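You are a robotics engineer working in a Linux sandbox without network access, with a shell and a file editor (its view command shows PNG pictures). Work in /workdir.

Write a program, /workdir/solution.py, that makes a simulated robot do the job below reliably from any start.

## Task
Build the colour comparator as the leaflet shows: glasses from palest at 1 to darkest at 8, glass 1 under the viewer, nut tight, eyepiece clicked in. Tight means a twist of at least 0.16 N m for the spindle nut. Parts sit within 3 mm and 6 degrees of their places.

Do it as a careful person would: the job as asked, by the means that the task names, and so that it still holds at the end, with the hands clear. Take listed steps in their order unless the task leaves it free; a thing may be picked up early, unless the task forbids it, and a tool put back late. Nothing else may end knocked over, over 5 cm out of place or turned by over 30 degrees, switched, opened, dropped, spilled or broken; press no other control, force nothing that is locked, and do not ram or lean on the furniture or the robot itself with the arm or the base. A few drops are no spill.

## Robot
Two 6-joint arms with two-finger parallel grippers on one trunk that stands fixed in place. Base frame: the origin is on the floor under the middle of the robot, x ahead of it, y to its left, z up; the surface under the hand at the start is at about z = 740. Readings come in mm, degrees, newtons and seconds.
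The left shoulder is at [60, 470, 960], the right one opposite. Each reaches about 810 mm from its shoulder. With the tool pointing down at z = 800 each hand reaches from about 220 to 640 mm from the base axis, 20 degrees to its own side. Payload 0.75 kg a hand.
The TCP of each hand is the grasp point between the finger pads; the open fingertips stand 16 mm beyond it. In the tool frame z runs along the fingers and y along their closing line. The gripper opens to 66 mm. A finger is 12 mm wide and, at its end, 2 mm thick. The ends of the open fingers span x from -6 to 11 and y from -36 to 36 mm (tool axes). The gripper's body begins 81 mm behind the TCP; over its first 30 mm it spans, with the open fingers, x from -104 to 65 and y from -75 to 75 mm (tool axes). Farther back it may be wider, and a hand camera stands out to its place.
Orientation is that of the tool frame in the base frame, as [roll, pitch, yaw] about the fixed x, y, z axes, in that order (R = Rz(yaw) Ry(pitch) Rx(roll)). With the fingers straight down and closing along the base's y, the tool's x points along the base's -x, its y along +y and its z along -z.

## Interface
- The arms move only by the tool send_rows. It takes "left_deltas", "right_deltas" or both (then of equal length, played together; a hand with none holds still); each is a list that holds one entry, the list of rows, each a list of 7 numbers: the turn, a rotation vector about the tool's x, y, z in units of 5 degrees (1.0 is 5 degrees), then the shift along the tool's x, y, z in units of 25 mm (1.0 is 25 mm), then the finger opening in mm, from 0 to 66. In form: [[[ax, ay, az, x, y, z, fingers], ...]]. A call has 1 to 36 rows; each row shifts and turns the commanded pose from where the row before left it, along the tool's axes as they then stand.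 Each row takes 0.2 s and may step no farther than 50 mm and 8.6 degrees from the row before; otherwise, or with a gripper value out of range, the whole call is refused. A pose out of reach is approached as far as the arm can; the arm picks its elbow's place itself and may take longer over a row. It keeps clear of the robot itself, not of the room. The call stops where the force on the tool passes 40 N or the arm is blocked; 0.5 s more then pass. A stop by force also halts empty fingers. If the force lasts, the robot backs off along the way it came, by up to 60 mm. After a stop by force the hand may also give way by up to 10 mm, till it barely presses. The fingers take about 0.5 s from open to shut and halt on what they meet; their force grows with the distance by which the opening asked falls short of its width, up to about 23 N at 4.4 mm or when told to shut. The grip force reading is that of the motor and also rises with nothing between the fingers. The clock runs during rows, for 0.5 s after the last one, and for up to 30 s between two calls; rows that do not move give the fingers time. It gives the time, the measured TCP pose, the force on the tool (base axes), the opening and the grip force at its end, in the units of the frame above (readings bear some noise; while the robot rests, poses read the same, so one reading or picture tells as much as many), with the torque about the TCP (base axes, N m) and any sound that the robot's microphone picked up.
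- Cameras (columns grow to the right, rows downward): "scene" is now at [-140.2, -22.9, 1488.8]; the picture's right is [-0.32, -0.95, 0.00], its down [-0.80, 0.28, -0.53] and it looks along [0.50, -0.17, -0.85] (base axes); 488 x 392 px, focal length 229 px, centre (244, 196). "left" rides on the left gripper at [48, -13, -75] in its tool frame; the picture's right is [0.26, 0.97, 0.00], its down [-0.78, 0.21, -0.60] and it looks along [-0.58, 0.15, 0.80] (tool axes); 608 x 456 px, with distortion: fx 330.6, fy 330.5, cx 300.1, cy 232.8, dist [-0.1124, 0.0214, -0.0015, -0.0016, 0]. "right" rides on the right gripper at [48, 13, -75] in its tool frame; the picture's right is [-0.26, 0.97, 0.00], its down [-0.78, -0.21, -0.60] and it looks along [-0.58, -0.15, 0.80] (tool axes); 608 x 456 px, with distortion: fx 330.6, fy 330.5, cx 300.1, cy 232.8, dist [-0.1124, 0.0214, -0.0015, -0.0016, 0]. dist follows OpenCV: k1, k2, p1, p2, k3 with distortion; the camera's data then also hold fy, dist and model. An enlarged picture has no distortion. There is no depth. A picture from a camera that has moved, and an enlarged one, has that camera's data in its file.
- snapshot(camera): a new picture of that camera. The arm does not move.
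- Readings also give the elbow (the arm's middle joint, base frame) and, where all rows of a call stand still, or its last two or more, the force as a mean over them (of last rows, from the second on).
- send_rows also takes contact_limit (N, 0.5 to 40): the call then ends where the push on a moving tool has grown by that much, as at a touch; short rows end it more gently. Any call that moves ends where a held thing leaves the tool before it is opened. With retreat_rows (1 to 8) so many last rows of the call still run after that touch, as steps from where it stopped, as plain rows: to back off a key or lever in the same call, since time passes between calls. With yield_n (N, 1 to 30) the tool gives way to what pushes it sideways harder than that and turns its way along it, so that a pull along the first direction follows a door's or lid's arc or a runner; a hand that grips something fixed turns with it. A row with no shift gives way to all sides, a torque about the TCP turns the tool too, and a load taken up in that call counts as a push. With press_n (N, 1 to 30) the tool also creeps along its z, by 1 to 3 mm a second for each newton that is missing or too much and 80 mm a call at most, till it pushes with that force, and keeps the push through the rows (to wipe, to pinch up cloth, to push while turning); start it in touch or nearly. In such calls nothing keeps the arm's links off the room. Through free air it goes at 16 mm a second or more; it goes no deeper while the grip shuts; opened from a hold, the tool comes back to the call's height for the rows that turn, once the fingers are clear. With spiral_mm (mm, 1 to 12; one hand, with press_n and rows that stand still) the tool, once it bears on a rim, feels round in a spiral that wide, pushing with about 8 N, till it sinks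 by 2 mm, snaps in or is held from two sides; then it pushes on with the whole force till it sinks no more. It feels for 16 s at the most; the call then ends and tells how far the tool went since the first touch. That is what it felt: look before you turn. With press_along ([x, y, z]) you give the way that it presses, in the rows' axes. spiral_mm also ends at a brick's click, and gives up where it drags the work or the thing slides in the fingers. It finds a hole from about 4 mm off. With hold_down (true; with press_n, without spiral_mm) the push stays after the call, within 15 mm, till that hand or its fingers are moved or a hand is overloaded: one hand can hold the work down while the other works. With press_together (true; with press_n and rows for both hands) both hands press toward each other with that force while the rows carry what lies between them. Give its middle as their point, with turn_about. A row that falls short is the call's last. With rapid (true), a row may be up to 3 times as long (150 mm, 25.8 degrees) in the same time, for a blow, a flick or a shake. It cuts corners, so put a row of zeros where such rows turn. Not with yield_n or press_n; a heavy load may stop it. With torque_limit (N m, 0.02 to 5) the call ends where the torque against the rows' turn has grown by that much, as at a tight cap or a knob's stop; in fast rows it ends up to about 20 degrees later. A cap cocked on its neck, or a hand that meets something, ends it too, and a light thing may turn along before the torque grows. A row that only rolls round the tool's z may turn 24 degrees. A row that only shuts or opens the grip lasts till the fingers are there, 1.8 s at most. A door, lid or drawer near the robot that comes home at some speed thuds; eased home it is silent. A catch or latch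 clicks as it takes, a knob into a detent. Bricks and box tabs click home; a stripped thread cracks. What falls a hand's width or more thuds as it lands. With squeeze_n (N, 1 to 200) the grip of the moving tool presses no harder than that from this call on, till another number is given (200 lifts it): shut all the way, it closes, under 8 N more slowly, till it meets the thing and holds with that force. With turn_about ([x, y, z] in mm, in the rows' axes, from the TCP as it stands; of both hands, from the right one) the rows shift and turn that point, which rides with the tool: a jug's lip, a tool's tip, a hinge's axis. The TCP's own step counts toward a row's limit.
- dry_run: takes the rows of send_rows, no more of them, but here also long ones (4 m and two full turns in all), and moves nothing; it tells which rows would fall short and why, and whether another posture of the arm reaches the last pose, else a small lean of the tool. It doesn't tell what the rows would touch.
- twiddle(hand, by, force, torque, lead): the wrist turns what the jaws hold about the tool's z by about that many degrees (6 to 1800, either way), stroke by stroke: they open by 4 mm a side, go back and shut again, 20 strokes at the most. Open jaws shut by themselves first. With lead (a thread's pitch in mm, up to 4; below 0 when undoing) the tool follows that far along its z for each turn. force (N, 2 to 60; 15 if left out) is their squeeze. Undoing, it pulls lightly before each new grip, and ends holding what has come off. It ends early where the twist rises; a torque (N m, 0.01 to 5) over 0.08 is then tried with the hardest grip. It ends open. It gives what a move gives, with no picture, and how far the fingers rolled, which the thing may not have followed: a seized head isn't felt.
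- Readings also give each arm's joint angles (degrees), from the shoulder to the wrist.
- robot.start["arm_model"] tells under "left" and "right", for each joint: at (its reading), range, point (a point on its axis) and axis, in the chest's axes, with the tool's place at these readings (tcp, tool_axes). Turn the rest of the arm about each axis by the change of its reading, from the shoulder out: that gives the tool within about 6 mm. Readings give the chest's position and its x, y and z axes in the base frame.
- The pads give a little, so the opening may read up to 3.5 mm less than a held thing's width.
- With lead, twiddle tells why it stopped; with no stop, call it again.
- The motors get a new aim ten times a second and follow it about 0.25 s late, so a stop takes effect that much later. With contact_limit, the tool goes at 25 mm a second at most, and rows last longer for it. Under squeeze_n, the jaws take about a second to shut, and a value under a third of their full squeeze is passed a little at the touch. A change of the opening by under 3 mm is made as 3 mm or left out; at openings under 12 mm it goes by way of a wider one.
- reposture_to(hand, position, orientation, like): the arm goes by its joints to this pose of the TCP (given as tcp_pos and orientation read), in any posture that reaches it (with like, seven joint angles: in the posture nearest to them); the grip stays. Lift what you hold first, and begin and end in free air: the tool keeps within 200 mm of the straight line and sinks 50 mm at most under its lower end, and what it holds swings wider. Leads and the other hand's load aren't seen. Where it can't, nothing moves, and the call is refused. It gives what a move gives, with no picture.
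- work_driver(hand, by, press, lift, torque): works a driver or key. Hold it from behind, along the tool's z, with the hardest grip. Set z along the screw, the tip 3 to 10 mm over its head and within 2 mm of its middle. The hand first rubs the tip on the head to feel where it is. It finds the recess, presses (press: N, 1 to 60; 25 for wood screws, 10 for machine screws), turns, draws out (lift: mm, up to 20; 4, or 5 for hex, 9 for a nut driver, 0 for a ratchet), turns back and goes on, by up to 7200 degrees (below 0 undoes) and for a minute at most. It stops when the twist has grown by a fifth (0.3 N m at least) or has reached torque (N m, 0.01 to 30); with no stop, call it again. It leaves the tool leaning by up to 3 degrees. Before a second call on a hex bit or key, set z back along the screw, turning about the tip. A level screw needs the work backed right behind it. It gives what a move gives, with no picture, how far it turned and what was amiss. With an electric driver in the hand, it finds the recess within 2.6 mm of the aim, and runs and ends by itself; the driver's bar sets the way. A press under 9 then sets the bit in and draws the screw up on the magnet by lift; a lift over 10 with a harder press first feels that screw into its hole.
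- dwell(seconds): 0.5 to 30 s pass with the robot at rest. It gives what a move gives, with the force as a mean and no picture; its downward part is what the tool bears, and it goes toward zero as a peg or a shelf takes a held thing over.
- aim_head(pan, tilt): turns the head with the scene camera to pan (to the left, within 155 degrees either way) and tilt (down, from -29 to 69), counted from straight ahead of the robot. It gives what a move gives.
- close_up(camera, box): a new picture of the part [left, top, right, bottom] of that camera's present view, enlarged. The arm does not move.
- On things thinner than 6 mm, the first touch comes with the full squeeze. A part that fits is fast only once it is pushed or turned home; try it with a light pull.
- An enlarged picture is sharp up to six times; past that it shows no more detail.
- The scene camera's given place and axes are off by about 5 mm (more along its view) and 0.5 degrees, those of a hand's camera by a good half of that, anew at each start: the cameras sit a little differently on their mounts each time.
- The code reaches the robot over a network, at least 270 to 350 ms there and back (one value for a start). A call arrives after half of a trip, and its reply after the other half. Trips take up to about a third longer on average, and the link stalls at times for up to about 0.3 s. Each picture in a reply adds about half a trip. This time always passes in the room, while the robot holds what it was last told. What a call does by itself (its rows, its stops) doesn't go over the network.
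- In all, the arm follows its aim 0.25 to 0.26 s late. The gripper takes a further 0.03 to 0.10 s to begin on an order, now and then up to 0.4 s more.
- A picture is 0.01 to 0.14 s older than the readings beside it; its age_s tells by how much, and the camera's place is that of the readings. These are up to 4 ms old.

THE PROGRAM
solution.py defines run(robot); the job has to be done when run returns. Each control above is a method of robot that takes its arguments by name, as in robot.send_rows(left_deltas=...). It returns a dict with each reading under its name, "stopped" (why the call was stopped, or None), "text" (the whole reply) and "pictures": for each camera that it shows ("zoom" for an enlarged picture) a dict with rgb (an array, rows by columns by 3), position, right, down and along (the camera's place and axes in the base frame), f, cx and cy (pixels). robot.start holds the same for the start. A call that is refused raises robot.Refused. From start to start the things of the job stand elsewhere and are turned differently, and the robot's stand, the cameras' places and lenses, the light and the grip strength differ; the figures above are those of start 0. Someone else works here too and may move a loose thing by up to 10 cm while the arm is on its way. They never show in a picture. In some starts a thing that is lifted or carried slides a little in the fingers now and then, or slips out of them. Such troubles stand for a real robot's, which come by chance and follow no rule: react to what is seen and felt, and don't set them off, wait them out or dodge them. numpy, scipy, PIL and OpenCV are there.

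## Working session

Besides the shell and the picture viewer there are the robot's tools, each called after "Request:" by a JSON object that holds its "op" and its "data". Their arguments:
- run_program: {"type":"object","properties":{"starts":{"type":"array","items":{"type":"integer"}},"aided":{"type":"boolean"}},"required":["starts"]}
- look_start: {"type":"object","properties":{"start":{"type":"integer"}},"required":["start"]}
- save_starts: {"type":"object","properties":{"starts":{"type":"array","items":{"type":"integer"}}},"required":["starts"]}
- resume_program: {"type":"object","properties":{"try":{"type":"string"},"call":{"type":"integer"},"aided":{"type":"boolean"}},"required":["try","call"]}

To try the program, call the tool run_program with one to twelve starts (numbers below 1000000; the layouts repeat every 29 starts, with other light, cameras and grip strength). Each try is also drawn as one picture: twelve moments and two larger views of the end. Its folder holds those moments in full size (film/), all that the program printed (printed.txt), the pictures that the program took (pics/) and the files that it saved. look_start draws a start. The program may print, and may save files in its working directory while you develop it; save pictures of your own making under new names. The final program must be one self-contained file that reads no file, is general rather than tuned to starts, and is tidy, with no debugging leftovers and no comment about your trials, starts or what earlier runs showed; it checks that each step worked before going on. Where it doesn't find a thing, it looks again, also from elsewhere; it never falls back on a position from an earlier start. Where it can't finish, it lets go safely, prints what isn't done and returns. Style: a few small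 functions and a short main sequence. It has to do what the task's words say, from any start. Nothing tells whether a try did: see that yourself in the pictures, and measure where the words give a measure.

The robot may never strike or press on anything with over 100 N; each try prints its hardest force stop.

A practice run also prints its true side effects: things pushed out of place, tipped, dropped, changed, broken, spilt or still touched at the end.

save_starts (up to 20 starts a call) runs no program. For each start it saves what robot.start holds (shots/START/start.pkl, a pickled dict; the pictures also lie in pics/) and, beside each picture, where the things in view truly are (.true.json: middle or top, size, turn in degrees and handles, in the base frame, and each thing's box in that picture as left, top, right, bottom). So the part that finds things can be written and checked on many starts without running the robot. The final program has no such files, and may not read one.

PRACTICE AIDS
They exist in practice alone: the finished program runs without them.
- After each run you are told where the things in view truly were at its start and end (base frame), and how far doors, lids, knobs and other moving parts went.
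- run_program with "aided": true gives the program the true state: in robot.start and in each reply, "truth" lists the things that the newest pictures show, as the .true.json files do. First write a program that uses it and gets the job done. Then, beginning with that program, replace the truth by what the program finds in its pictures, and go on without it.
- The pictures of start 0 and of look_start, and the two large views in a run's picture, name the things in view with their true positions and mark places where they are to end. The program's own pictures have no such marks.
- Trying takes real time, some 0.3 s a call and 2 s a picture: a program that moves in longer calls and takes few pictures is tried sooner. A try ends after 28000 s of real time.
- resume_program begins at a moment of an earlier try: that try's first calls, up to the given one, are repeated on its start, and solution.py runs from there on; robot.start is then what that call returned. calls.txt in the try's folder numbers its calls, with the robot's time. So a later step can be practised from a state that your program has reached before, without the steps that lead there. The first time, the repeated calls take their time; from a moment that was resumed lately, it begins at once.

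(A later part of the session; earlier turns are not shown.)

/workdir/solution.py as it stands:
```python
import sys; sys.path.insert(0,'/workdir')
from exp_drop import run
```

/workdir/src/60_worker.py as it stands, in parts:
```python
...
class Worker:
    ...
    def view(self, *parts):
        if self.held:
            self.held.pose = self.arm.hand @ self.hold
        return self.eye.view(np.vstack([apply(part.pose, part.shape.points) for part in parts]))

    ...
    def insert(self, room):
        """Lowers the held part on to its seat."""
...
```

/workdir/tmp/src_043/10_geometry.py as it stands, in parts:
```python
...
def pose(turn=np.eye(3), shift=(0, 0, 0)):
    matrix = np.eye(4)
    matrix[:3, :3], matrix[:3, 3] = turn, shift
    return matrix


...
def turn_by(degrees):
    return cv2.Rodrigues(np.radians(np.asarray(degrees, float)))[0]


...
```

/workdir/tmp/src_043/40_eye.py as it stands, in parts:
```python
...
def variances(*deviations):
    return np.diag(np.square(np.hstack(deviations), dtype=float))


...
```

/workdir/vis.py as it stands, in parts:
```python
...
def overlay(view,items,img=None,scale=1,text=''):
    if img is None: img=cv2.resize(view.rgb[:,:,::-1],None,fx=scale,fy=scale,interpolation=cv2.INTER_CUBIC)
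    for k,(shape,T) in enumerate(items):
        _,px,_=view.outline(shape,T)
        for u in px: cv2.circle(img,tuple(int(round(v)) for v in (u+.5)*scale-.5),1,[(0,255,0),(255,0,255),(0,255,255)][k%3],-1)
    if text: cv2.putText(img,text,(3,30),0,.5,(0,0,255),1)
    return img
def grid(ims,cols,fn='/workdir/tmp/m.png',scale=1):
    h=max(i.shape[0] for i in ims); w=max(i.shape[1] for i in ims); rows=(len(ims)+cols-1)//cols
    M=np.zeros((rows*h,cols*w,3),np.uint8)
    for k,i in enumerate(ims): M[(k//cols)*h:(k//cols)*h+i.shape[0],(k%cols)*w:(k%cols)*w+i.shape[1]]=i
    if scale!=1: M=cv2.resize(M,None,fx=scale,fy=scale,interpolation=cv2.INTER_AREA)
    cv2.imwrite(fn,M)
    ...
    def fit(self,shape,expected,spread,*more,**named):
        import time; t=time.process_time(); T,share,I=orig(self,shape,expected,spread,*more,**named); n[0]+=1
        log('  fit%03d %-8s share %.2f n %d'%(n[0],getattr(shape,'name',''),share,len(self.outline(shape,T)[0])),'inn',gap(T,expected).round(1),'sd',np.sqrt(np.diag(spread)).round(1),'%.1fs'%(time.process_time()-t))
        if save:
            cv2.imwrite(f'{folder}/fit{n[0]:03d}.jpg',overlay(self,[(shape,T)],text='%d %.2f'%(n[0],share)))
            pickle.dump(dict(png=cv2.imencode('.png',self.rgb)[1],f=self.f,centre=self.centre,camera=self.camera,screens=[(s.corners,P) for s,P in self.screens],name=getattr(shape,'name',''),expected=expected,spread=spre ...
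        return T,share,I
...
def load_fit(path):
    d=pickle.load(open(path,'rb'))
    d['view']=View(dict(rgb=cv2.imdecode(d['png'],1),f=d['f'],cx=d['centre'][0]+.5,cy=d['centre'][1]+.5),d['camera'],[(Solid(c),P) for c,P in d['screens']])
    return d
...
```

```bash
cd /workdir && for r in runs/04[034]_start* runs/039_start*; do n=$(sed -n '/STEP square/,$p' $r/out.txt | grep -c "seat viewer"); t=$(sed -n '/STEP mount_viewer/,/STEP mount_eyepiece/p' $r/out.txt | grep "seat viewer" | tail -1 | sed 's/.*tilt/tilt/'); s=$(sed -n '/STEP square/,$p' $r/out.txt | grep "seat viewer" | sed 's/.*yaw//' | tr '\n' ' '); e=$(grep "truth viewer" $r/out.txt | tail -1 | sed 's/.*yaw/yaw/'); echo "$(basename $r) $t | $n $s | $e"; done 2>&1 | head -60; cat src/50_plan.py | sed -n 1,120p
```

```text
040_start31 tilt 0.4 yaw -0.2 | 1  0.5  | 
040_start33 tilt 0.4 yaw -0.4 | 1  -0.3  | 
040_start35 tilt 0.3 yaw -0.4 | 1  0.9  | 
040_start36 tilt 0.4 yaw 0.7 | 1  1.5  | 
040_start38  | 0  | 
040_start40 tilt 0.4 yaw -0.0 | 1  1.3  | 
040_start42 tilt 0.5 yaw -1.0 | 1  -0.4  | 
040_start44 tilt 0.4 yaw 0.1 | 1  -0.5  | 
040_start45 tilt 0.7 yaw 0.1 | 1  1.3  | 
040_start46 tilt 0.1 yaw 0.5 | 1  0.6  | 
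040_start48 tilt 0.5 yaw -0.4 | 1  1.2  | 
040_start49 tilt 0.1 yaw -0.2 | 1  0.7  | 
043_start50 tilt 0.5 yaw 0.1 | 1  1.3  | 
043_start51 tilt 0.1 yaw -0.6 | 1  -0.4  | 
043_start52 tilt 0.3 yaw 0.1 | 1  0.4  | 
043_start53 tilt 0.5 yaw -0.6 | 1  -0.7  | 
043_start54 tilt 0.2 yaw -0.2 | 1  -0.8  | 
043_start55 tilt 0.4 yaw -0.1 | 1  1.1  | 
043_start56 tilt 0.3 yaw -0.7 | 1  0.0  | 
043_start57 tilt 0.2 yaw -0.2 | 1  -0.7  | 
043_start58 tilt 0.2 yaw -0.1 | 2  -2.4  -0.8  | 
043_start59 tilt 0.6 yaw -0.3 | 2  -3.1  -1.0  | 
043_start60 tilt 0.6 yaw 0.1 | 1  1.1  | 
043_start67 tilt 0.7 yaw 0.5 | 1  0.4  | 
044_start28 tilt 4.9 yaw -0.9 | 5  -3.3  -3.0  -2.6  4.3  4.3  | yaw 4.0 tilt 6 [830.0, 868.0]
044_start29 tilt 0.6 yaw 0.0 | 1  0.5  | yaw -90.0 tilt 0 [835.0, 861.0]
044_start36 tilt 0.4 yaw 0.2 | 1  1.4  | yaw -69.0 tilt 0 [835.0, 861.0]
044_start40 tilt 0.3 yaw 0.4 | 1  1.5  | yaw 178.0 tilt 0 [835.0, 861.0]
044_start41 tilt 0.5 yaw 0.7 | 1  0.2  | yaw 96.0 tilt 0 [835.0, 861.0]
044_start44 tilt 0.5 yaw -0.2 | 1  -1.2  | yaw -71.0 tilt 0 [835.0, 861.0]
044_start48 tilt 0.5 yaw -0.4 | 1  -2.0  | yaw 165.0 tilt 0 [835.0, 861.0]
044_start50 tilt 0.6 yaw 0.1 | 2  -2.6  1.2  | yaw -88.0 tilt 0 [835.0, 861.0]
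044_start54 tilt 0.7 yaw -0.4 | 1  -0.7  | yaw -69.0 tilt 0 [835.0, 861.0]
044_start56 tilt 0.3 yaw -0.8 | 1  -1.6  | yaw -76.0 tilt 0 [835.0, 861.0]
039_start18 tilt 1.0 yaw 0.6 | 2  3.0  1.4  | 
039_start22 tilt 0.5 yaw 0.3 | 1  0.3  | 
039_start25 tilt 0.4 yaw 0.4 | 1  1.4  | 
039_start28 tilt 0.4 yaw -1.3 | 3  -2.8  0.0  -2.3  | 
039_start29 tilt 0.6 yaw 0.5 | 1  0.5  | 
039_start30 tilt 0.4 yaw 0.1 | 1  -1.7  | 
039_start32 tilt 0.7 yaw 0.6 | 2  2.8  0.7  | 
039_start34 tilt 0.2 yaw -0.9 | 2  -2.4  -1.6  | 
039_start37 tilt 0.4 yaw 0.2 | 1  -1.7  | 
039_start39 tilt 0.3 yaw 0.0 | 2  -2.5  0.0  | 
039_start41 tilt 0.5 yaw -0.1 | 1  1.0  | 
039_start43 tilt 0.4 yaw -0.5 | 1  -1.1  | 


# ---------------------------------------------------------------- room to move

def surface(corners, spacing):
    """Points over the sides and ends of a body whose corners come in the order of itertools.product."""
    box = np.array(corners, float).reshape(2, 2, 2, 3)
    counts = [2 + int(norm(np.diff(box, axis=axis), axis=-1).max() / spacing) for axis in range(3)]
    shares = np.array(list(itertools.product(*(np.linspace(0, 1, count) for count in counts))))
    shares = shares[np.any((shares == 0) | (shares == 1), axis=1)]
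    u, v, w = (np.c_[1 - share, share] for share in shares.T)
    return np.einsum("ni,nj,nk,ijkc->nc", u, v, w, box)


@functools.cache
def hand_points(opening):
    """Points on the fingers, the gripper's body, its cameras and the wrist, in the tool frame."""
    fingers = [surface(solid.corners, 7) for solid in finger_solids(opening)]
    boxes = [((-25, 30), (-23 - opening / 2, 23 + opening / 2), (-81, -60)), ((-22, 22), (-75, 75), (-115, -81)),
             ((38, 65), (-25, 25), (-97, -72)), ((-110, -40), (-22, 22), (-150, -103)), ((-45, 45), (-45, 45), (-245, -115))]
    return np.vstack(fingers + [surface(list(itertools.product(*box)), 12) for box in boxes])


class Relief:
    """How high bodies stand over each spot of the table, when they are widened by a margin."""

    def __init__(self, bodies, margin, least=0):
        self.tops = np.full((700, 1400), TABLE, np.float32)
        for corners in sorted((apply(T, solid.corners) for solid, T in bodies), key=lambda body: body[:, 2].max()):
            cv2.fillConvexPoly(self.tops, cv2.convexHull(np.stack(self.cells(corners)[::-1], 1)), corners[:, 2].max())
        self.tops = cv2.dilate(self.tops, cv2.getStructuringElement(cv2.MORPH_ELLIPSE, (2 * margin + 1,) * 2)).clip(TABLE + least)

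    def cells(self, points):
        return tuple(np.clip(points[:, :2].round() + [-150, 700], 0, np.array(self.tops.shape) - 1).astype(np.int32).T)

    def clearance(self, points):
        return (points[:, 2] - self.tops[self.cells(points)]).min()


Grasp = collections.namedtuple("Grasp", "worker lean flip")
LEANS = (0, 12, -12, 24, -24, 36, -36, 48, -48, 60, -60, 90, -90, 138, -138)
SEATING_LEANS = {"nut": (0, 0), "cover": (-12, 24), "cell": (-24, 24), "shield": (-24, 24), "eyepiece": (-24, 24)}
RELAY = 4  # the cost of putting a part down on the way


def grasp_of(part, lean, flip=0):
    """The hand's pose in the part's frame, leaning about the closing line; what is turned is held on the wrist's axis."""
    rise = 3 * np.cos(np.radians(lean)) + 5 * abs(np.sin(np.radians(lean)))
    aside = 0 if part.name in ("wheel", "nut") else 2.8
    return at(z=part.grip + rise, yaw=flip) @ pose(turn_by([0, -lean, 0]) @ DOWN) @ at(-aside, 0, -13)


def grasps_of(part, workers, seating=False):
    """The ways to hold the part, or only those in which it can be put on its seat."""
    low, high = SEATING_LEANS.get(part.name, (-48, 24)) if seating else (-180, 180)
    leans = [lean for lean in LEANS if low <= lean <= high]
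    return [Grasp(*choice) for choice in itertools.product(workers, leans, (0, 180) if part.name == "viewer" else (0,))]


def headroom(part):
    """How far above its grasp the hand waits to look at the part."""
    return min(part.height - part.grip, 20) + 26


def opening_for(part):
    return min(66, round(2 * part.radius + 11))


def effort(arm, hands, rise):
    """The cost of hand poses that are reached from that far above."""
    return np.maximum(arm.strain(hands), arm.strain(at(z=rise) @ hands)) + 6 * (1 + hands[..., 2, 2])


class Room:
    """The table as the hand meets it while it deals with one part; the reserved bodies' places are to be left free."""

    def __init__(self, kit, part, bodies=None, reserved=()):
        bodies = kit.bodies(part) if bodies is None else bodies
        self.kit, self.part, self.points, self.taken = kit, part, hand_points(opening_for(part)), [*bodies, *reserved]
        self.tight, self.roomy = Relief(bodies, 3), Relief(bodies, 10)

    def best_hand(self, arm, place, grasp, slack=0):
        """The cost and the pose of the handiest of the grasps, turned about its axis, of the part at this place."""
        hands = place @ self.part.spins @ grasp
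        hands = hands[(np.abs(hands[:, 2, 1]) < 0.25) & (hands[:, 2, 2] < -0.4)]
        costs, best = effort(arm, hands, headroom(self.part)) if len(hands) else [], (np.inf, None)
        for k in np.argsort(costs):
            if costs[k] >= best[0]:
                break
            points = apply(hands[k], self.points) + [0, 0, slack]
            if arm.off_body(points) and self.tight.clearance(points) > 1:
                cost = costs[k] + 2 * (self.roomy.clearance(points) < 1) + max(0, points[:, 0].max() - 640) / 8
                best = min(best, (cost, hands[k]), key=lambda option: option[0])
        return best

    def options(self, place, grasps, slack=0):
        """The cost and the hand's pose for each of the grasps that will do at this place."""
        found = {grasp: self.best_hand(grasp.worker.arm, place, grasp_of(self.part, *grasp[1:]), slack) for grasp in grasps}
        return {grasp: (cost + 1.5 * self.part.tries[grasp], hand) for grasp, (cost, hand) in found.items() if cost < np.inf}

    def picks(self, workers):
        return self.options(self.part.pose, grasps_of(self.part, workers), 5 * self.part.mounted)

    def free_places(self):
        """Poses in which the part can rest on the table clear of all else, the nearest first."""
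        part, relief = self.part, Relief(self.taken, 10)
        reach = max(part.span, part.height / 2)
        radii = np.linspace(0, 17 + 0.8 * reach, 8)
        disc = np.array([[r * np.cos(a), r * np.sin(a), TABLE] for r in radii for a in np.arange(0, 6.3, 0.15)])
        spots = [at(x, y) for x in np.arange(275 + reach, 610 - reach, 35) for y in range(-525, 526, 35)]
        spots = [spot for spot in spots
                 if self.kit.margin([spot[:, 3]]) > 40 + reach / 2 and relief.clearance(apply(spot, disc)) > -1]
        spots.sort(key=lambda spot: norm((spot - part.pose)[:2, 3]))
        if part.name == "viewer":
            return [spot @ part.resting(yaw) for spot in spots for yaw in range(0, 360, 60)]
        lying = [spot @ part.resting(yaw, 88) for spot in spots[:10] for yaw in range(0, 360, 45) if tilt_of(part.pose) > 45]
        return [spot @ part.resting() for spot in spots] + lying


def route(room, workers, ends):
```

```bash
cd /workdir && for r in runs/044_start* runs/043_start*; do echo "$(basename $r): $(sed -n '/STEP mount_nut/,/STEP tighten/p' $r/out.txt | grep -E "tug|TROUBLE|rolled" | sed -E 's/  tug ([0-9.]+ [0-9.]+) \[ *([-0-9.]+) +([-0-9.]+) +([-0-9.]+) *\]/(\1 z\4)/; s/  rolled.*/R/; s/TROUBLE (the|test) (\w+ \w+ \w+).*/!\2/' | tr '\n' ' ')"; done; grep -h "  seat \(wheel\|cover\)" runs/04[034]_start*/out.txt | sed 's/.*seat \(\w*\).*tilt \([0-9.]*\).*/\1 \2/' | sort -k2 -n | tail -8
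```

```text
044_start28: (0.3 4.3 z847.86) R (0.5 0.5 z846.43) 
044_start29: !drop of nut (0.5 0.3 z848.48) R (0.5 1.3 z843.5) 
044_start36: (5.2 7.6 z852.17) (8.2 8.3 z851.78) (8.2 8.7 z850.69) !nut does not (2.7 1.1 z848.45) R (1.2 0.6 z848.13) 
044_start40: (6.2 8.4 z847.45) (0.8 7.5 z848.71) R (8.9 9.4 z847.15) !nut does not (1.1 7.7 z851.56) R (0.5 0.4 z847.63) 
044_start41: (1.1 1.2 z846.88) R (2.1 0.4 z840.7) 
044_start44: (0.3 0.4 z848.83) R (0.2 0.6 z848.23) 
044_start48: (1.2 0.8 z848.64) R (0.5 1.2 z848.03) 
044_start50: (0.4 1.1 z849.62) R (0.3 1.2 z849.2) 
044_start54: !drop of nut TROUBLE stopped in row 7 (right hand): the held thing left the tool; the commanded pose is now the measured one !nut lies the !drop of viewer (1.0 3.8 z849.38) R (3.3 0.4 z846.77) 
044_start56: !drop of nut !nut lies the (2.7 0.7 z848.49) R (2.1 0.6 z848.07) 
043_start50: (1.0 7.9 z850.98) R (0.3 0.3 z847.68) 
043_start51: (4.1 8.0 z852.85) (1.5 2.8 z851.04) R (0.9 0.6 z848.59) 
043_start52: (1.3 1.1 z849.35) R (0.3 0.4 z846.88) 
043_start53: (1.2 0.8 z848.39) R (2.1 2.1 z847.95) 
043_start54: (1.3 1.0 z852.48) R (0.3 0.7 z848.98) 
043_start55: (0.5 0.7 z847.91) R (0.2 0.5 z847.31) 
043_start56: (2.8 1.0 z848.67) R (2.3 0.3 z848.18) 
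043_start57: (1.1 8.7 z852.08) R (2.8 0.5 z847.44) 
043_start58: (3.0 0.0 z848.9) R (1.1 0.1 z848.27) 
043_start59: (1.6 1.1 z848.88) R (0.2 0.4 z848.38) 
043_start60: (0.9 0.9 z849.36) R (3.1 1.5 z847.82) 
043_start67: (0.3 0.4 z847.64) R (2.0 1.9 z847.72) 
cover 0.6
wheel 0.6
wheel 0.6
wheel 0.6
wheel 0.6
wheel 0.7
cover 1.7
cover 2.1
```

```bash
cd /workdir && cat src/30_view.py src/40_eye.py | sed -n 1,240p; cat exp_drop.py; cat dev2.py
```

```text
# ---------------------------------------------------------------- fitting shapes to pictures

FOUND = 0.52  # the share of a part's outline that has to lie on edges


def camera_pose(picture):
    axes = np.array([picture["right"], picture["down"], picture["along"]]).T
    return pose(Rotation.from_matrix(axes).as_matrix(), picture["position"])


class View:
    """An undistorted picture, the pose of its camera and the bodies that may hide things in it."""

    def __init__(self, picture, camera, screens=()):
        self.rgb, self.f = picture["rgb"], picture["f"]
        self.centre = np.array([picture["cx"], picture["cy"]]) - 0.5
        self.size = np.array(self.rgb.shape[1::-1])
        self.camera, self.screens = camera, list(screens)
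        self.tone = cv2.GaussianBlur(np.sqrt(self.rgb.astype(np.float32) + 4), (0, 0), 0.8)
        self.fields = {}

    def pixels(self, points):
        local = apply(inverse(self.camera), points)
        return self.f * local[..., :2] / np.maximum(local[..., 2:], 1) + self.centre

    def on_plane(self, pixels, z):
        rays = np.c_[(np.atleast_2d(pixels) - self.centre) / self.f, np.ones(len(np.atleast_2d(pixels)))]
        rays, eye = rays @ self.camera[:3, :3].T, self.camera[:3, 3]
        return eye + rays * (z - eye[2]) / rays[:, 2:]

    def scale(self, T):
        """Pixels to the millimetre at that place."""
        return self.f / max(20, apply(inverse(self.camera), T[:3, 3])[2])

    def shows(self, points):
        pixels = self.pixels(points)
        seen = np.all((pixels > 3) & (pixels < self.size - 4), axis=1)
        for solid, T in self.screens:
            back = inverse(T)
            if seen.any():
                seen[seen] = ~solid.hides(apply(back, points[seen]), apply(back, self.camera[:3, 3]), 0.7)
        return seen

    def outline(self, shape, T):
        """The part's edge points that should show: their places, pixels and normals in the picture."""
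        points, ways = shape.outline(apply(inverse(T), self.camera[:3, 3]))
        points, ways = apply(T, points), ways @ T[:3, :3].T
        seen = self.shows(points)
        points, ways = points[seen], ways[seen]
        pixels = self.pixels(points)
        along = unit(self.pixels(points + 0.01 * ways) - pixels)
        return points, pixels, along[:, ::-1] * [1, -1]

    def field(self, shrink):
        """Each pixel's edge direction as a doubled angle, of length 1 at any clear edge."""
        if shrink not in self.fields:
            small = cv2.resize(self.tone, None, fx=1 / shrink, fy=1 / shrink, interpolation=cv2.INTER_AREA)
            dx, dy = (cv2.Sobel(small, -1, i, 1 - i) / 8 for i in (1, 0))
            xx, yy, xy = (cv2.GaussianBlur((a * b).sum(2), (0, 0), 0.8) for a, b in ((dx, dx), (dy, dy), (dx, dy)))
            self.fields[shrink] = np.dstack([xx - yy, 2 * xy]) / (xx + yy + 0.06)[..., None]
        return self.fields[shrink]

    def search(self, shape, starts, reach, step, keep=3):
        """The scores and poses, shifted level by up to reach from one of the starts, whose outlines match best."""
        line = np.arange(-(reach // step), reach // step + 1) * step
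        shifts = np.array([(x, y, 0) for x in line for y in line if np.hypot(x, y) <= reach + 1e-6])
        shrink = max(1, round(step * self.scale(starts[0]) / 1.5))
        field, found = self.field(shrink), []
        for T in starts:
            points, _, normals = self.outline(shape, T)
            if len(points) < 12:
                continue
            some = np.linspace(0, len(points) - 1, min(len(points), 130)).astype(int)
            doubled = np.c_[normals[some, 0] ** 2 - normals[some, 1] ** 2, 2 * normals[some].prod(1)]
            spots = ((self.pixels(points[some] + shifts[:, None]) + 0.5) / shrink - 0.5).astype(np.float32)
            scores = np.einsum("knc,nc->k", cv2.remap(field, spots, None, cv2.INTER_LINEAR), doubled) / len(some)
            for _ in range(keep):
                best = scores.argmax()
                found.append((scores[best], at(*shifts[best]) @ T))
                scores[norm(shifts - shifts[best], axis=1) < 2.1 * step] = -1
        return sorted(found, key=lambda item: -item[0])[:keep]

    def sharpness(self, shape, T, step):
        """How well the picture's edges, taken to about that many millimetres, run along the outline."""
        return sum(score for score, _ in self.search(shape, [T], 0, step, 1))

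    def edges(self, pixels, normals, reach):
        """How far along each normal the likeliest edge lies, and whether there is one."""
        steps = np.arange(-reach - 2, reach + 2.01, 0.5)
        spots = pixels[:, None] + steps[:, None] * normals[:, None]
        aside = normals[:, None, ::-1] * [1, -1]
        profile = sum(cv2.remap(self.tone, (spots + k * aside).astype(np.float32), None, cv2.INTER_CUBIC,
                                borderMode=cv2.BORDER_REPLICATE) for k in (-1.5, 0, 1.5)) / 3
        slope = norm(profile[:, 2:] - profile[:, :-2], axis=2)
        before, here, after = slope[:, :-2], slope[:, 1:-1], slope[:, 2:]
        steps = steps[2:-2]
        peaks = (here >= before) & (here > after) & (here > 0.09) & (here > 0.12 * here.max(1, keepdims=True))
        worth = peaks * np.sqrt(here) * np.exp(-0.5 * (steps / (0.6 * reach)) ** 2)
        best = np.arange(len(pixels)), worth.argmax(1)
        bend = np.minimum(before[best] - 2 * here[best] + after[best], -1e-6)
        return steps[best[1]] + 0.25 * (before[best] - after[best]) / bend, worth.max(1) > 0

    def refine(self, shape, T, expected, spread, reach):
        """Pulls the outline onto the picture's edges; spread is the covariance about the expected pose.

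        Gives the pose, the share of the outline that lies on edges, and the picture's information matrix."""
        stiffness, scale = np.linalg.inv(spread), self.scale(T)
        finest = max(1.5, 0.3 * scale)
        share, information = 0, np.zeros((6, 6))
        for span in np.geomspace(max(reach * scale, finest), finest, 5).tolist() + [finest]:
            points, pixels, normals = self.outline(shape, T)
            if len(points) < 12:
                return T, 0, np.zeros((6, 6))
            offsets, found = self.edges(pixels, normals, span)
            pull = np.stack([np.sum((self.pixels(points + 0.01 * axis) - pixels) * normals, 1) * 100
                             for axis in np.eye(3)], 1)
            J = np.c_[pull, np.radians(np.cross(points - T[:3, 3], pull))]
            step, drift = np.zeros(6), gap(expected, T)
            for _ in range(5):
                weights = found / (1 + ((offsets - J @ step) / (0.3 * span)) ** 2) / (0.5 * span + 0.5) ** 2
                information = (J.T * weights) @ J
                step = np.linalg.solve(information + stiffness, (J.T * weights) @ offsets + stiffness @ drift)
            T, share = nudged(T, step), np.mean(found & (np.abs(offsets - J @ step) < 0.55 * finest))
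        return T, share, information

    def fit(self, shape, expected, spread):
        """Searches round the expected pose, as far as the spread allows; gives what refine() gives for the best match."""
        deviation = np.sqrt(np.diag(spread))
        reach = 1.5 + 3 * deviation[:2].max()
        step = np.clip(reach / 7, 0.8, 3)
        blur = deviation[2:] * np.r_[0.5, np.radians(norm(shape.points, axis=1).mean()) * np.array([0.7, 0.7, 1.5])]
        draws = np.random.default_rng(0).multivariate_normal(np.zeros(6), spread, min(80, int(np.prod(1 + 2 * blur / step))))
        starts = [expected] + [nudged(expected, draw * [0, 0, 1, 1, 1, 1]) for draw in draws[1:]]
        matches = [T for _, T in self.search(shape, starts, reach, step, 3 + len(starts) // 12)]
        tries = [self.refine(shape, T, expected, spread, 1.5 * step) for T in [expected, *matches]]

        def merit(found):
            change = gap(found[0], expected)
            return found[1] - 0.01 * change @ np.linalg.solve(spread, change)

        T, share, information = max(tries, key=merit)
        return T, min(share, 1.4 * self.sharpness(shape, T, 0.8)), information

    def whiteness(self, points):
        return np.median(cv2.remap(self.rgb, self.pixels(points)[None].astype(np.float32), None, 0).min(2)) / 255



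# ---------------------------------------------------------------- the hands' cameras

def variances(*deviations):
    return np.diag(np.square(np.hstack(deviations), dtype=float))


class Eye:
    """A hand's camera, with a Kalman filter over the joints' errors, the camera's mount and the part last seen."""

    def __init__(self, robot, arm):
        self.robot, self.arm = robot, arm
        self.lens = robot.start["pictures"][arm.side]
        self.mount = self.given_mount = inverse(arm.hand) @ camera_pose(self.lens)
        self.restart()

    def restart(self):
        """Forgets all; of the joints' errors it is only known that they shift the fingertips little."""
        arm = self.arm
        arm.offsets, self.mount, self.target, self.joints = np.zeros(6), self.given_mount, None, arm.joints
        usual = backward(arm.shoulder, pose(DOWN, [400, 0.4 * arm.shoulder[1], 880]))
        shift = slopes(lambda q: forward(arm.shoulder, q), usual)[:3] / 5
        self.spread = variances(np.ones(6), [3.5] * 3, [0.35] * 3, np.ones(6))
        self.spread[:6, :6] = np.linalg.inv(np.linalg.inv(variances(1.5, 1.5, 1.5, 3, 2, 3.5)) + shift.T @ shift)

    def box_round(self, points):
        """The part of the picture that holds these points."""
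        local = apply(inverse(self.arm.hand @ self.mount), points)
        rays = np.clip(local[:, :2] / np.maximum(local[:, 2:], 10), -1.2, 1.2)
        rays *= 1 + self.lens["dist"][0] * np.sum(rays ** 2, axis=1, keepdims=True)
        size = np.array(self.lens["rgb"].shape[1::-1])
        pixels = np.clip(self.lens["f"] * rays + [self.lens["cx"], self.lens["cy"]], 0, size)
        half = size / 2 * np.clip(((np.ptp(pixels, axis=0) + 50) / size).max(), 0.2, 1)
        middle = np.clip((pixels.min(0) + pixels.max(0)) / 2, half, size - half)
        return np.r_[middle - half, middle + half].round().astype(int).tolist()

    def view(self, points):
        """A close-up of these points."""
        arm = self.arm
        picture = self.robot.close_up(camera=arm.side, box=self.box_round(points))["pictures"]["zoom"]
        arm.joints = backward(arm.shoulder, camera_pose(picture) @ inverse(self.given_mount))
        return View(picture, arm.hand @ self.mount)

    def find_fingertips(self):
        """Learns from the open fingers how the camera sits on the hand."""
        shape = fingertip_shape(self.arm.width)
        view = self.view(apply(self.arm.hand, 1.4 * shape.points))
        view.camera = self.mount
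        T, share, information = view.fit(shape, np.eye(4), self.spread[6:12, 6:12])
        if share > 0.75:
            self.mount = inverse(T) @ self.mount
            self.spread[6:12, 6:12] = np.linalg.inv(np.linalg.inv(self.spread[6:12, 6:12]) + information)
            self.spread[6:9, 6:9] += variances([0.3] * 3)
        return share > 0.75

    def attend(self, part, doubt):
        """Takes the part as the filter's target, whose pose is known with the covariance doubt."""
        self.target = part
        self.spread[12:], self.spread[:, 12:] = 0, 0
        self.spread[12:, 12:] = doubt

    def observe(self, view):
        """Fits the target in the view and, if enough of its outline is found, corrects the filter."""
        arm, part = self.arm, self.target
        self.spread[:6, :6] += variances(np.abs(arm.joints - self.joints) * [0.002, 0.005, 0.005, 0.003, 0.003, 0.001])
        self.joints = arm.joints

        def seeming(change):
            camera = forward(arm.shoulder, arm.joints + arm.offsets + change[:6]) @ nudged(np.eye(4), change[6:12])
            return view.camera @ inverse(camera @ self.mount) @ nudged(part.pose, change[12:])

        H = slopes(seeming, np.zeros(18))
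        ray = (part.pose - view.camera)[:3, 3] * (0.002 + 0.1 / part.span)
        spread = H @ self.spread @ H.T + variances([0.2] * 3, [0.1 + 10 / part.span] * 3)
        spread[:3, :3] += np.outer(ray, ray)
        T, share, information = view.fit(part.shape, part.pose, spread)
        if share < FOUND:
            return False
        gain = self.spread @ H.T @ np.linalg.inv(spread)
        change = gain @ gap(T, part.pose)
        self.spread -= gain @ (spread - np.linalg.inv(np.linalg.inv(spread) + information)) @ gain.T
        arm.offsets = arm.offsets + change[:6]
        self.mount = nudged(np.eye(4), change[6:12]) @ self.mount
        part.pose = nudged(part.pose, change[12:])
        view.camera = arm.hand @ self.mount
        return True
"""recovery test: lets a few parts fall at the top of their lift"""
import sys; sys.path.insert(0,'/workdir')
import dev2, vis
from vis import *
dev2.LIMIT.update(seconds=3000,calls=1500)
@dev2.dev
def run(robot):
    rng=np.random.default_rng(int(abs(sum(robot.start['left_tcp_pos'])+sum(robot.start['right_tcp_pos']))*10))
    drops=set(rng.choice(['filter',*GLASSES],2,replace=False))|set(rng.choice(['cover','nut','cell','shield','viewer','eyepiece'],3,replace=False))
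    log('DROPS',sorted(map(str,drops)))
    fly=Worker.fly
    def dropping(self,goal):
        if self.held and self.held.name in drops:
            drops.discard(self.held.name); arm=self.arm
            arm.move(at(z=90)@arm.hand,stride=20)
            log('DROP',self.held.name,arm.hand[:3,3])
            arm.grip(arm.width+6); arm.grip(0)
            raise Trouble('test drop of '+self.held.name)
        fly(self,goal)
    Worker.fly=dropping
    dev2.hook(robot,13); vis.run(robot)
"""dev harness: call counting, checkpoints, logging"""
import sys; sys.path.insert(0,'/workdir')
from vis import *
import json,time
LIMIT=dict(seconds=600,calls=400)
class Watchdog(BaseException): pass
class Rec:
    def __init__(s,robot,n=0):
        s._r=robot; s.start=robot.start; s.Refused=robot.Refused; s.n=n; s.calls=[]; s.last=robot.start; s.t0=time.time()
    def __getattr__(s,n):
        if n.startswith('__'): raise AttributeError(n)
        def f(**k):
            if time.time()-s.t0>LIMIT['seconds'] or len(s.calls)>LIMIT['calls']: raise Watchdog('out of time')
            r=getattr(s._r,n)(**k); s.n+=1
            s.calls.append(dict(n=s.n,name=n,args=k,reply={a:b for a,b in r.items() if a!='pictures'}))
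            if 'clock' in r: s.last=r
            if r.get('heard'): log('   [%d] HEARD'%s.n,r['heard'])
            if r.get('stopped'): log('   [%d] %s STOPPED: %s'%(s.n,n,r['stopped']))
            return r
        return f
class _P(pickle.Pickler):
    def persistent_id(s,o): return 'robot' if isinstance(o,Rec) else None
def save_state(rec,obj,name):
    with open(f'state_{name}.pkl','wb') as f: _P(f).dump((rec.n,obj))
    pickle.dump(rec.calls,open('calls.pkl','wb'))
    log('CHECKPOINT',name,'call',rec.n)
def load_state(rec,path):
    class U(pickle.Unpickler):
        def persistent_load(s,p): return rec
    rec.n,obj=U(open(path,'rb')).load(); return obj
def truth_parts(start,parts):
    for f in glob.glob(f'/workdir/shots/{start}/pics/*.true.json'):
        for t in json.load(open(f))['things']:
            n=short(t['name'])
            if n: parts[n].pose=true_pose(t,parts[n])
def tr(reply,*names):
    for t in reply.get('truth',[]):
        if short(t['name']) in names: log('   truth',short(t['name']),t['centre'],'yaw',t['yaw'],'tilt',t['tilt'],t['foot_top_z'])
def dev(f):
    def run(robot):
        rec=Rec(robot); trace_fits(log=log)
        try: f(rec)
        except BaseException:
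            import traceback; log(traceback.format_exc()); print('EXCEPTION',traceback.format_exc()[-300:])
        pickle.dump(rec.calls,open('calls.pkl','wb'))
    return run
def from_old(robot,path):
    """a Job from a state pickled with the first classes"""
    W=load_state(robot,path); job=Job(robot); old=W['right'].parts
    for w in job.workers:
        o=W[w.arm.side]
        for k in ('opening','offsets','aim','way','joints','width'): setattr(w.arm,k,getattr(o.arm,k))
        for k in ('mount','given_mount','spread','joints','lens'): setattr(w.eye,k,getattr(o.eye,k))
    for n,p in job.parts.items(): p.pose=old[n].__dict__['pose']
    return job
def hook(robot,max_setbacks=4):
    """logs each step, saves a checkpoint after it, and stops after too many setbacks"""
    import vis
    attempt=Job.attempt
    def traced(self,step,*a):
        name=step.__name__+''.join('_'+str(getattr(x,'name',x)) for x in a)
        log('STEP',name,'clock',robot.last.get('clock'),'call',robot.n,'real %.0f cpu %.0f'%(time.time()-robot.t0,time.process_time()))
        def once(*b):
            if self.setbacks>max_setbacks and step.__name__!='withdraw': raise Watchdog('too many setbacks')
            return step(*b)
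        ok=attempt(self,once,*a)
        tr(robot.last,*[x.name for x in a if isinstance(x,Part)],*{'turn_wheel':['wheel','base'],'tighten':['nut','wheel'],'click':['eyepiece'],'place_base':['base']}.get(step.__name__,[]))
        if step.__name__=='get_bearings': log('  offsets',[w.arm.offsets for w in self.workers],'head',gap(self.head_error@self.base.pose,self.base.pose),self.base.pose[:3,3],yaw_of(self.base.pose))
        if step.__name__!='withdraw':
            g=self.glance; save_state(robot,self,name)
        return ok
    Job.attempt=traced
def resume(robot,path,after):
    """goes on with the steps that follow the step named after"""
    import vis
    job=load_state(robot,path); renew(job); skip=[True]; traced=Job.attempt; init=Job.__init__
    def attempt(self,step,*a):
        name=step.__name__+''.join('_'+str(getattr(x,'name',x)) for x in a)
        if skip[0]:
            skip[0]=name!=after; return True
        return traced(self,step,*a)
    Job.attempt=attempt; job.setbacks=0
    Job.__new__=lambda cls,*a: job; Job.__init__=lambda self,robot: None
    vis.run(robot)
def renew(job):
    """brings a pickled job up to the present classes"""
    K=Kit(); K.table=getattr(job.parts,'table',None)
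    for n,p in job.parts.items():
        for k,v in K[n].__dict__.items():
            if k not in('anchor','mounted','place','tries','floor') and not(k=='seat' and p.mounted) or k not in p.__dict__: setattr(p,k,v)
        K[n]=p
    job.parts=K; job.stale=True
    for w in job.workers: w.parts=K
def overviews(run):
    """the mosaics that a run took, by call number"""
    from PIL import Image
    C=pickle.load(open(f'/workdir/runs/{run}/calls.pkl','rb')); out={}
    def pic(n,cam):
        F=sorted((f for f in glob.glob(f'/workdir/runs/{run}/pics/*.png') if '/000_' not in f),key=lambda f:int(os.path.basename(f).split('_')[0]))
        N=[c['n'] for c in C if c['name'] in('snapshot','close_up')]; f=F[N.index(n)+len(F)-len(N)]
        return dict(json.load(open(f[:-3]+'json')),rgb=np.array(Image.open(f).convert('RGB')))
    for k,c in enumerate(C):
        if c['name']=='snapshot' and C[k+1:] and C[k+1]['name']=='close_up' and C[k+1]['args']['camera']=='scene':
            tiles=list(itertools.takewhile(lambda d:d['name']=='close_up' and d['args']['camera']=='scene',C[k+1:]))
            out[c['n']]=lambda c=c,tiles=tiles: mosaic(pic(c['n'],'scene'),[pic(t['n'],'zoom') for t in tiles])
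    return out
def offline_state(path):
    r=Rec.__new__(Rec); job=load_state(r,path); renew(job); return job
def resume_later(robot,path,after,n):
    """as resume, but the robot has gone on since the checkpoint"""
    global load_state
    plain=load_state
    def load_state(robot,path):
        job=plain(robot,path); robot.n=n
        for w in job.workers:
            w.arm.read(robot.start); w.arm.aim=w.arm.joints; w.arm.way=np.zeros(6); w.arm.opening=max(w.arm.width,40)
        return job
    resume(robot,path,after)
```

```bash
cd /workdir && cat vis.py | head -80; cat res.py; cat build.py; cat tmp/ed.py
```

```text
"""dev: load the src parts into one namespace + drawing helpers"""
import glob,pickle,sys,os
_ns=globals()
for _f in sorted(glob.glob('/workdir/src/*.py')): exec(compile(open(_f).read(),_f,'exec'),_ns)
np.set_printoptions(precision=2,suppress=True,linewidth=170)
def undist(p):
    if 'dist' not in p: return p
    K=np.array([[p['f'],0,p['cx']-.5],[0,p['fy'],p['cy']-.5],[0,0,1]]); K2=K.copy(); K2[1,1]=p['f']
    q=dict(p,rgb=cv2.undistort(p['rgb'],K,np.array(p['dist'],float),None,K2)); del q['dist']; return q
def overlay(view,items,img=None,scale=1,text=''):
    if img is None: img=cv2.resize(view.rgb[:,:,::-1],None,fx=scale,fy=scale,interpolation=cv2.INTER_CUBIC)
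    for k,(shape,T) in enumerate(items):
        _,px,_=view.outline(shape,T)
        for u in px: cv2.circle(img,tuple(int(round(v)) for v in (u+.5)*scale-.5),1,[(0,255,0),(255,0,255),(0,255,255)][k%3],-1)
    if text: cv2.putText(img,text,(3,30),0,.5,(0,0,255),1)
    return img
def grid(ims,cols,fn='/workdir/tmp/m.png',scale=1):
    h=max(i.shape[0] for i in ims); w=max(i.shape[1] for i in ims); rows=(len(ims)+cols-1)//cols
    M=np.zeros((rows*h,cols*w,3),np.uint8)
    for k,i in enumerate(ims): M[(k//cols)*h:(k//cols)*h+i.shape[0],(k%cols)*w:(k%cols)*w+i.shape[1]]=i
    if scale!=1: M=cv2.resize(M,None,fx=scale,fy=scale,interpolation=cv2.INTER_AREA)
    cv2.imwrite(fn,M)
def readpose(r,h): return pose(Rotation.from_euler('xyz',r[h+'_orientation'],degrees=True).as_matrix(), r[h+'_tcp_pos'])
NAMES={'comparator base':'base','daylight filter':'filter','colour wheel':'wheel','wheel cover':'cover','sample cell':'cell','light shield':'shield','prism viewer':'viewer','spindle nut':'nut','eyepiece':'eyepiece'}
def short(n): return NAMES.get(n, n.split()[0] if 'glass' in n else None)
def true_pose(t,part):
    if abs(t['tilt'])>45: return at(*t['centre'],t['yaw']+180)@pose(turn_by([0,t['tilt'],0]))@at(z=-part.height/2)
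    return at(*t['centre'][:2],t['foot_top_z'][0],t['yaw'])
def trace_fits(folder='.',save=True,log=print):
    """logs every View.fit, saves an overlay and the data for replays"""
    orig=View.fit; n=[0]
    def fit(self,shape,expected,spread,*more,**named):
        import time; t=time.process_time(); T,share,I=orig(self,shape,expected,spread,*more,**named); n[0]+=1
        log('  fit%03d %-8s share %.2f n %d'%(n[0],getattr(shape,'name',''),share,len(self.outline(shape,T)[0])),'inn',gap(T,expected).round(1),'sd',np.sqrt(np.diag(spread)).round(1),'%.1fs'%(time.process_time()-t))
        if save:
            cv2.imwrite(f'{folder}/fit{n[0]:03d}.jpg',overlay(self,[(shape,T)],text='%d %.2f'%(n[0],share)))
            pickle.dump(dict(png=cv2.imencode('.png',self.rgb)[1],f=self.f,centre=self.centre,camera=self.camera,screens=[(s.corners,P) for s,P in self.screens],name=getattr(shape,'name',''),expected=expected,spread=spread,T=T,share=share),open(f'{folder}/fit{n[0]:03d}.pkl','wb'))
        return T,share,I
    View.fit=fit
def load_fit(path):
    d=pickle.load(open(path,'rb'))
    d['view']=View(dict(rgb=cv2.imdecode(d['png'],1),f=d['f'],cx=d['centre'][0]+.5,cy=d['centre'][1]+.5),d['camera'],[(Solid(c),P) for c,P in d['screens']])
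    return d
_ki=Kit.__init__
def _named(P):
    _ki(P)
    for n,p in P.items(): p.shape.name=n
Kit.__init__=_named; make_parts=Kit

_out=[None]
def log(*a):
    if _out[0] is None: _out[0]=open('out.txt','w')
    print(*a,file=_out[0],flush=True)
"""res.py run checkpoint [call]: solution.py = resume of that run"""
import sys
run,after=sys.argv[1:3]
tail=f"dev2.resume_later(robot,'/workdir/runs/{run}/state_{after}.pkl','{after}',{sys.argv[3]})" if sys.argv[3:] else f"dev2.resume(robot,'/workdir/runs/{run}/state_{after}.pkl','{after}')"
open('/workdir/solution.py','w').write(f'''import sys; sys.path.insert(0,'/workdir')
import dev2
dev2.LIMIT.update(seconds=1800,calls=700)
@dev2.dev
def run(robot):
    dev2.hook(robot,6); {tail}
''')
"""build.py [dev]: joins src/*.py into solution.py; dev adds the logging harness"""
import glob,re,sys
text='\n\n\n'.join(open(f).read().strip('\n') for f in sorted(glob.glob('/workdir/src/*.py')))+'\n'
text=''.join(l for l in text.splitlines(True) if not re.match(r'\s*log\(',l))
if sys.argv[1:]==['dev']:
    text+='''

import os, sys
if os.path.exists('/workdir/dev2.py'):
    sys.path.insert(0, '/workdir')
    import dev2, vis
    dev2.LIMIT.update(seconds=4200, calls=1500)
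    @dev2.dev
    def run(robot):
        dev2.hook(robot, 9); vis.run(robot)
'''
compile(text,'solution.py','exec'); open('/workdir/solution.py','w').write(text); print(len(text.splitlines()),'lines')
def sub(path,old,new,n=1):
    p='/workdir/src/'+path if path[0].isdigit() else '/workdir/'+path; t=open(p).read()
    assert t.count(old)>=1 and (n==0 or t.count(old)==n),(path,old,t.count(old))
    open(p,'w').write(t.replace(old,new))
```

```bash
cd /workdir && cat > tmp/a.py <<'E'
import sys; sys.path.insert(0,'/workdir')
from vis import *
import time
K=Kit(); v=K['viewer']; ims=[]
for n in (159,161,163,165,167,169):
    d=load_fit(f'runs/044_start28/fit{n}.pkl'); view=d['view']; E=d['expected']
    # the eyepiece rides on the viewer: drop its screens
    view.screens=[(s,P) for s,P in view.screens if norm((P-E@K['eyepiece'].seat)[:3,3])>3]
    t=time.time()
    fits=[view.fit(v.shape,E@at(z=13)@pose(turn_by([0,-a,0]))@at(z=-13),variances(6,5,4,3,5,5)) for a in (0,15,30)]
    for T,s,_ in fits: print(n,'%.2f'%s,gap(T@at(z=13),E@at(z=13)).round(1))
    print('%.1f s'%(time.time()-t))
    T,s,_=max(fits,key=lambda f:f[1]); ims.append(overlay(view,[(v.shape,T)],text='%.2f'%s))
grid(ims,3,scale=0.7)
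E
python - < tmp/a.py
```

```text
159 0.37 [-13.4   2.5   0.2   3.   -5.7   3.8]
159 0.67 [-11.1   5.1  -4.1  -0.  -27.4  -9.5]
159 0.71 [-11.7   5.   -3.7   0.4 -30.3 -10.6]
1.5 s
161 0.05 [ 1.2  1.1 -1.5  1.3  1.   0.3]
161 0.63 [-13.3   3.   -1.5   0.5 -26.8  -7.7]
161 0.77 [-12.2   4.2  -3.2   0.7 -30.4 -10.4]
1.5 s
163 0.33 [-16.1   1.6  -1.2  -1.   -6.3   7.2]
163 0.77 [-12.4   4.4  -3.1   0.2 -28.9  -9.6]
163 0.79 [-12.4   4.5  -3.3   0.4 -30.2 -10.3]
1.4 s
165 0.38 [ 3.7  7.1  3.7 -1.   3.8  6.3]
165 0.67 [-12.4   4.6  -0.2   0.1 -23.8  -7.3]
165 0.80 [-11.5   5.9  -2.9   0.6 -29.6 -10.1]
1.4 s
167 0.50 [-17.6   6.    1.6  -0.   -4.6  -7.3]
167 0.61 [-12.8   6.5  -1.2   1.8 -18.5  -8.8]
167 0.62 [-12.2   6.1  -3.    1.1 -31.6 -10. ]
1.3 s
169 0.34 [-14.9   6.1  -1.   -1.   -6.8   7. ]
169 0.79 [-12.    6.8  -3.5   0.6 -29.9 -10. ]
169 0.80 [-12.    6.9  -3.5   0.6 -30.  -10.1]
1.4 s
```

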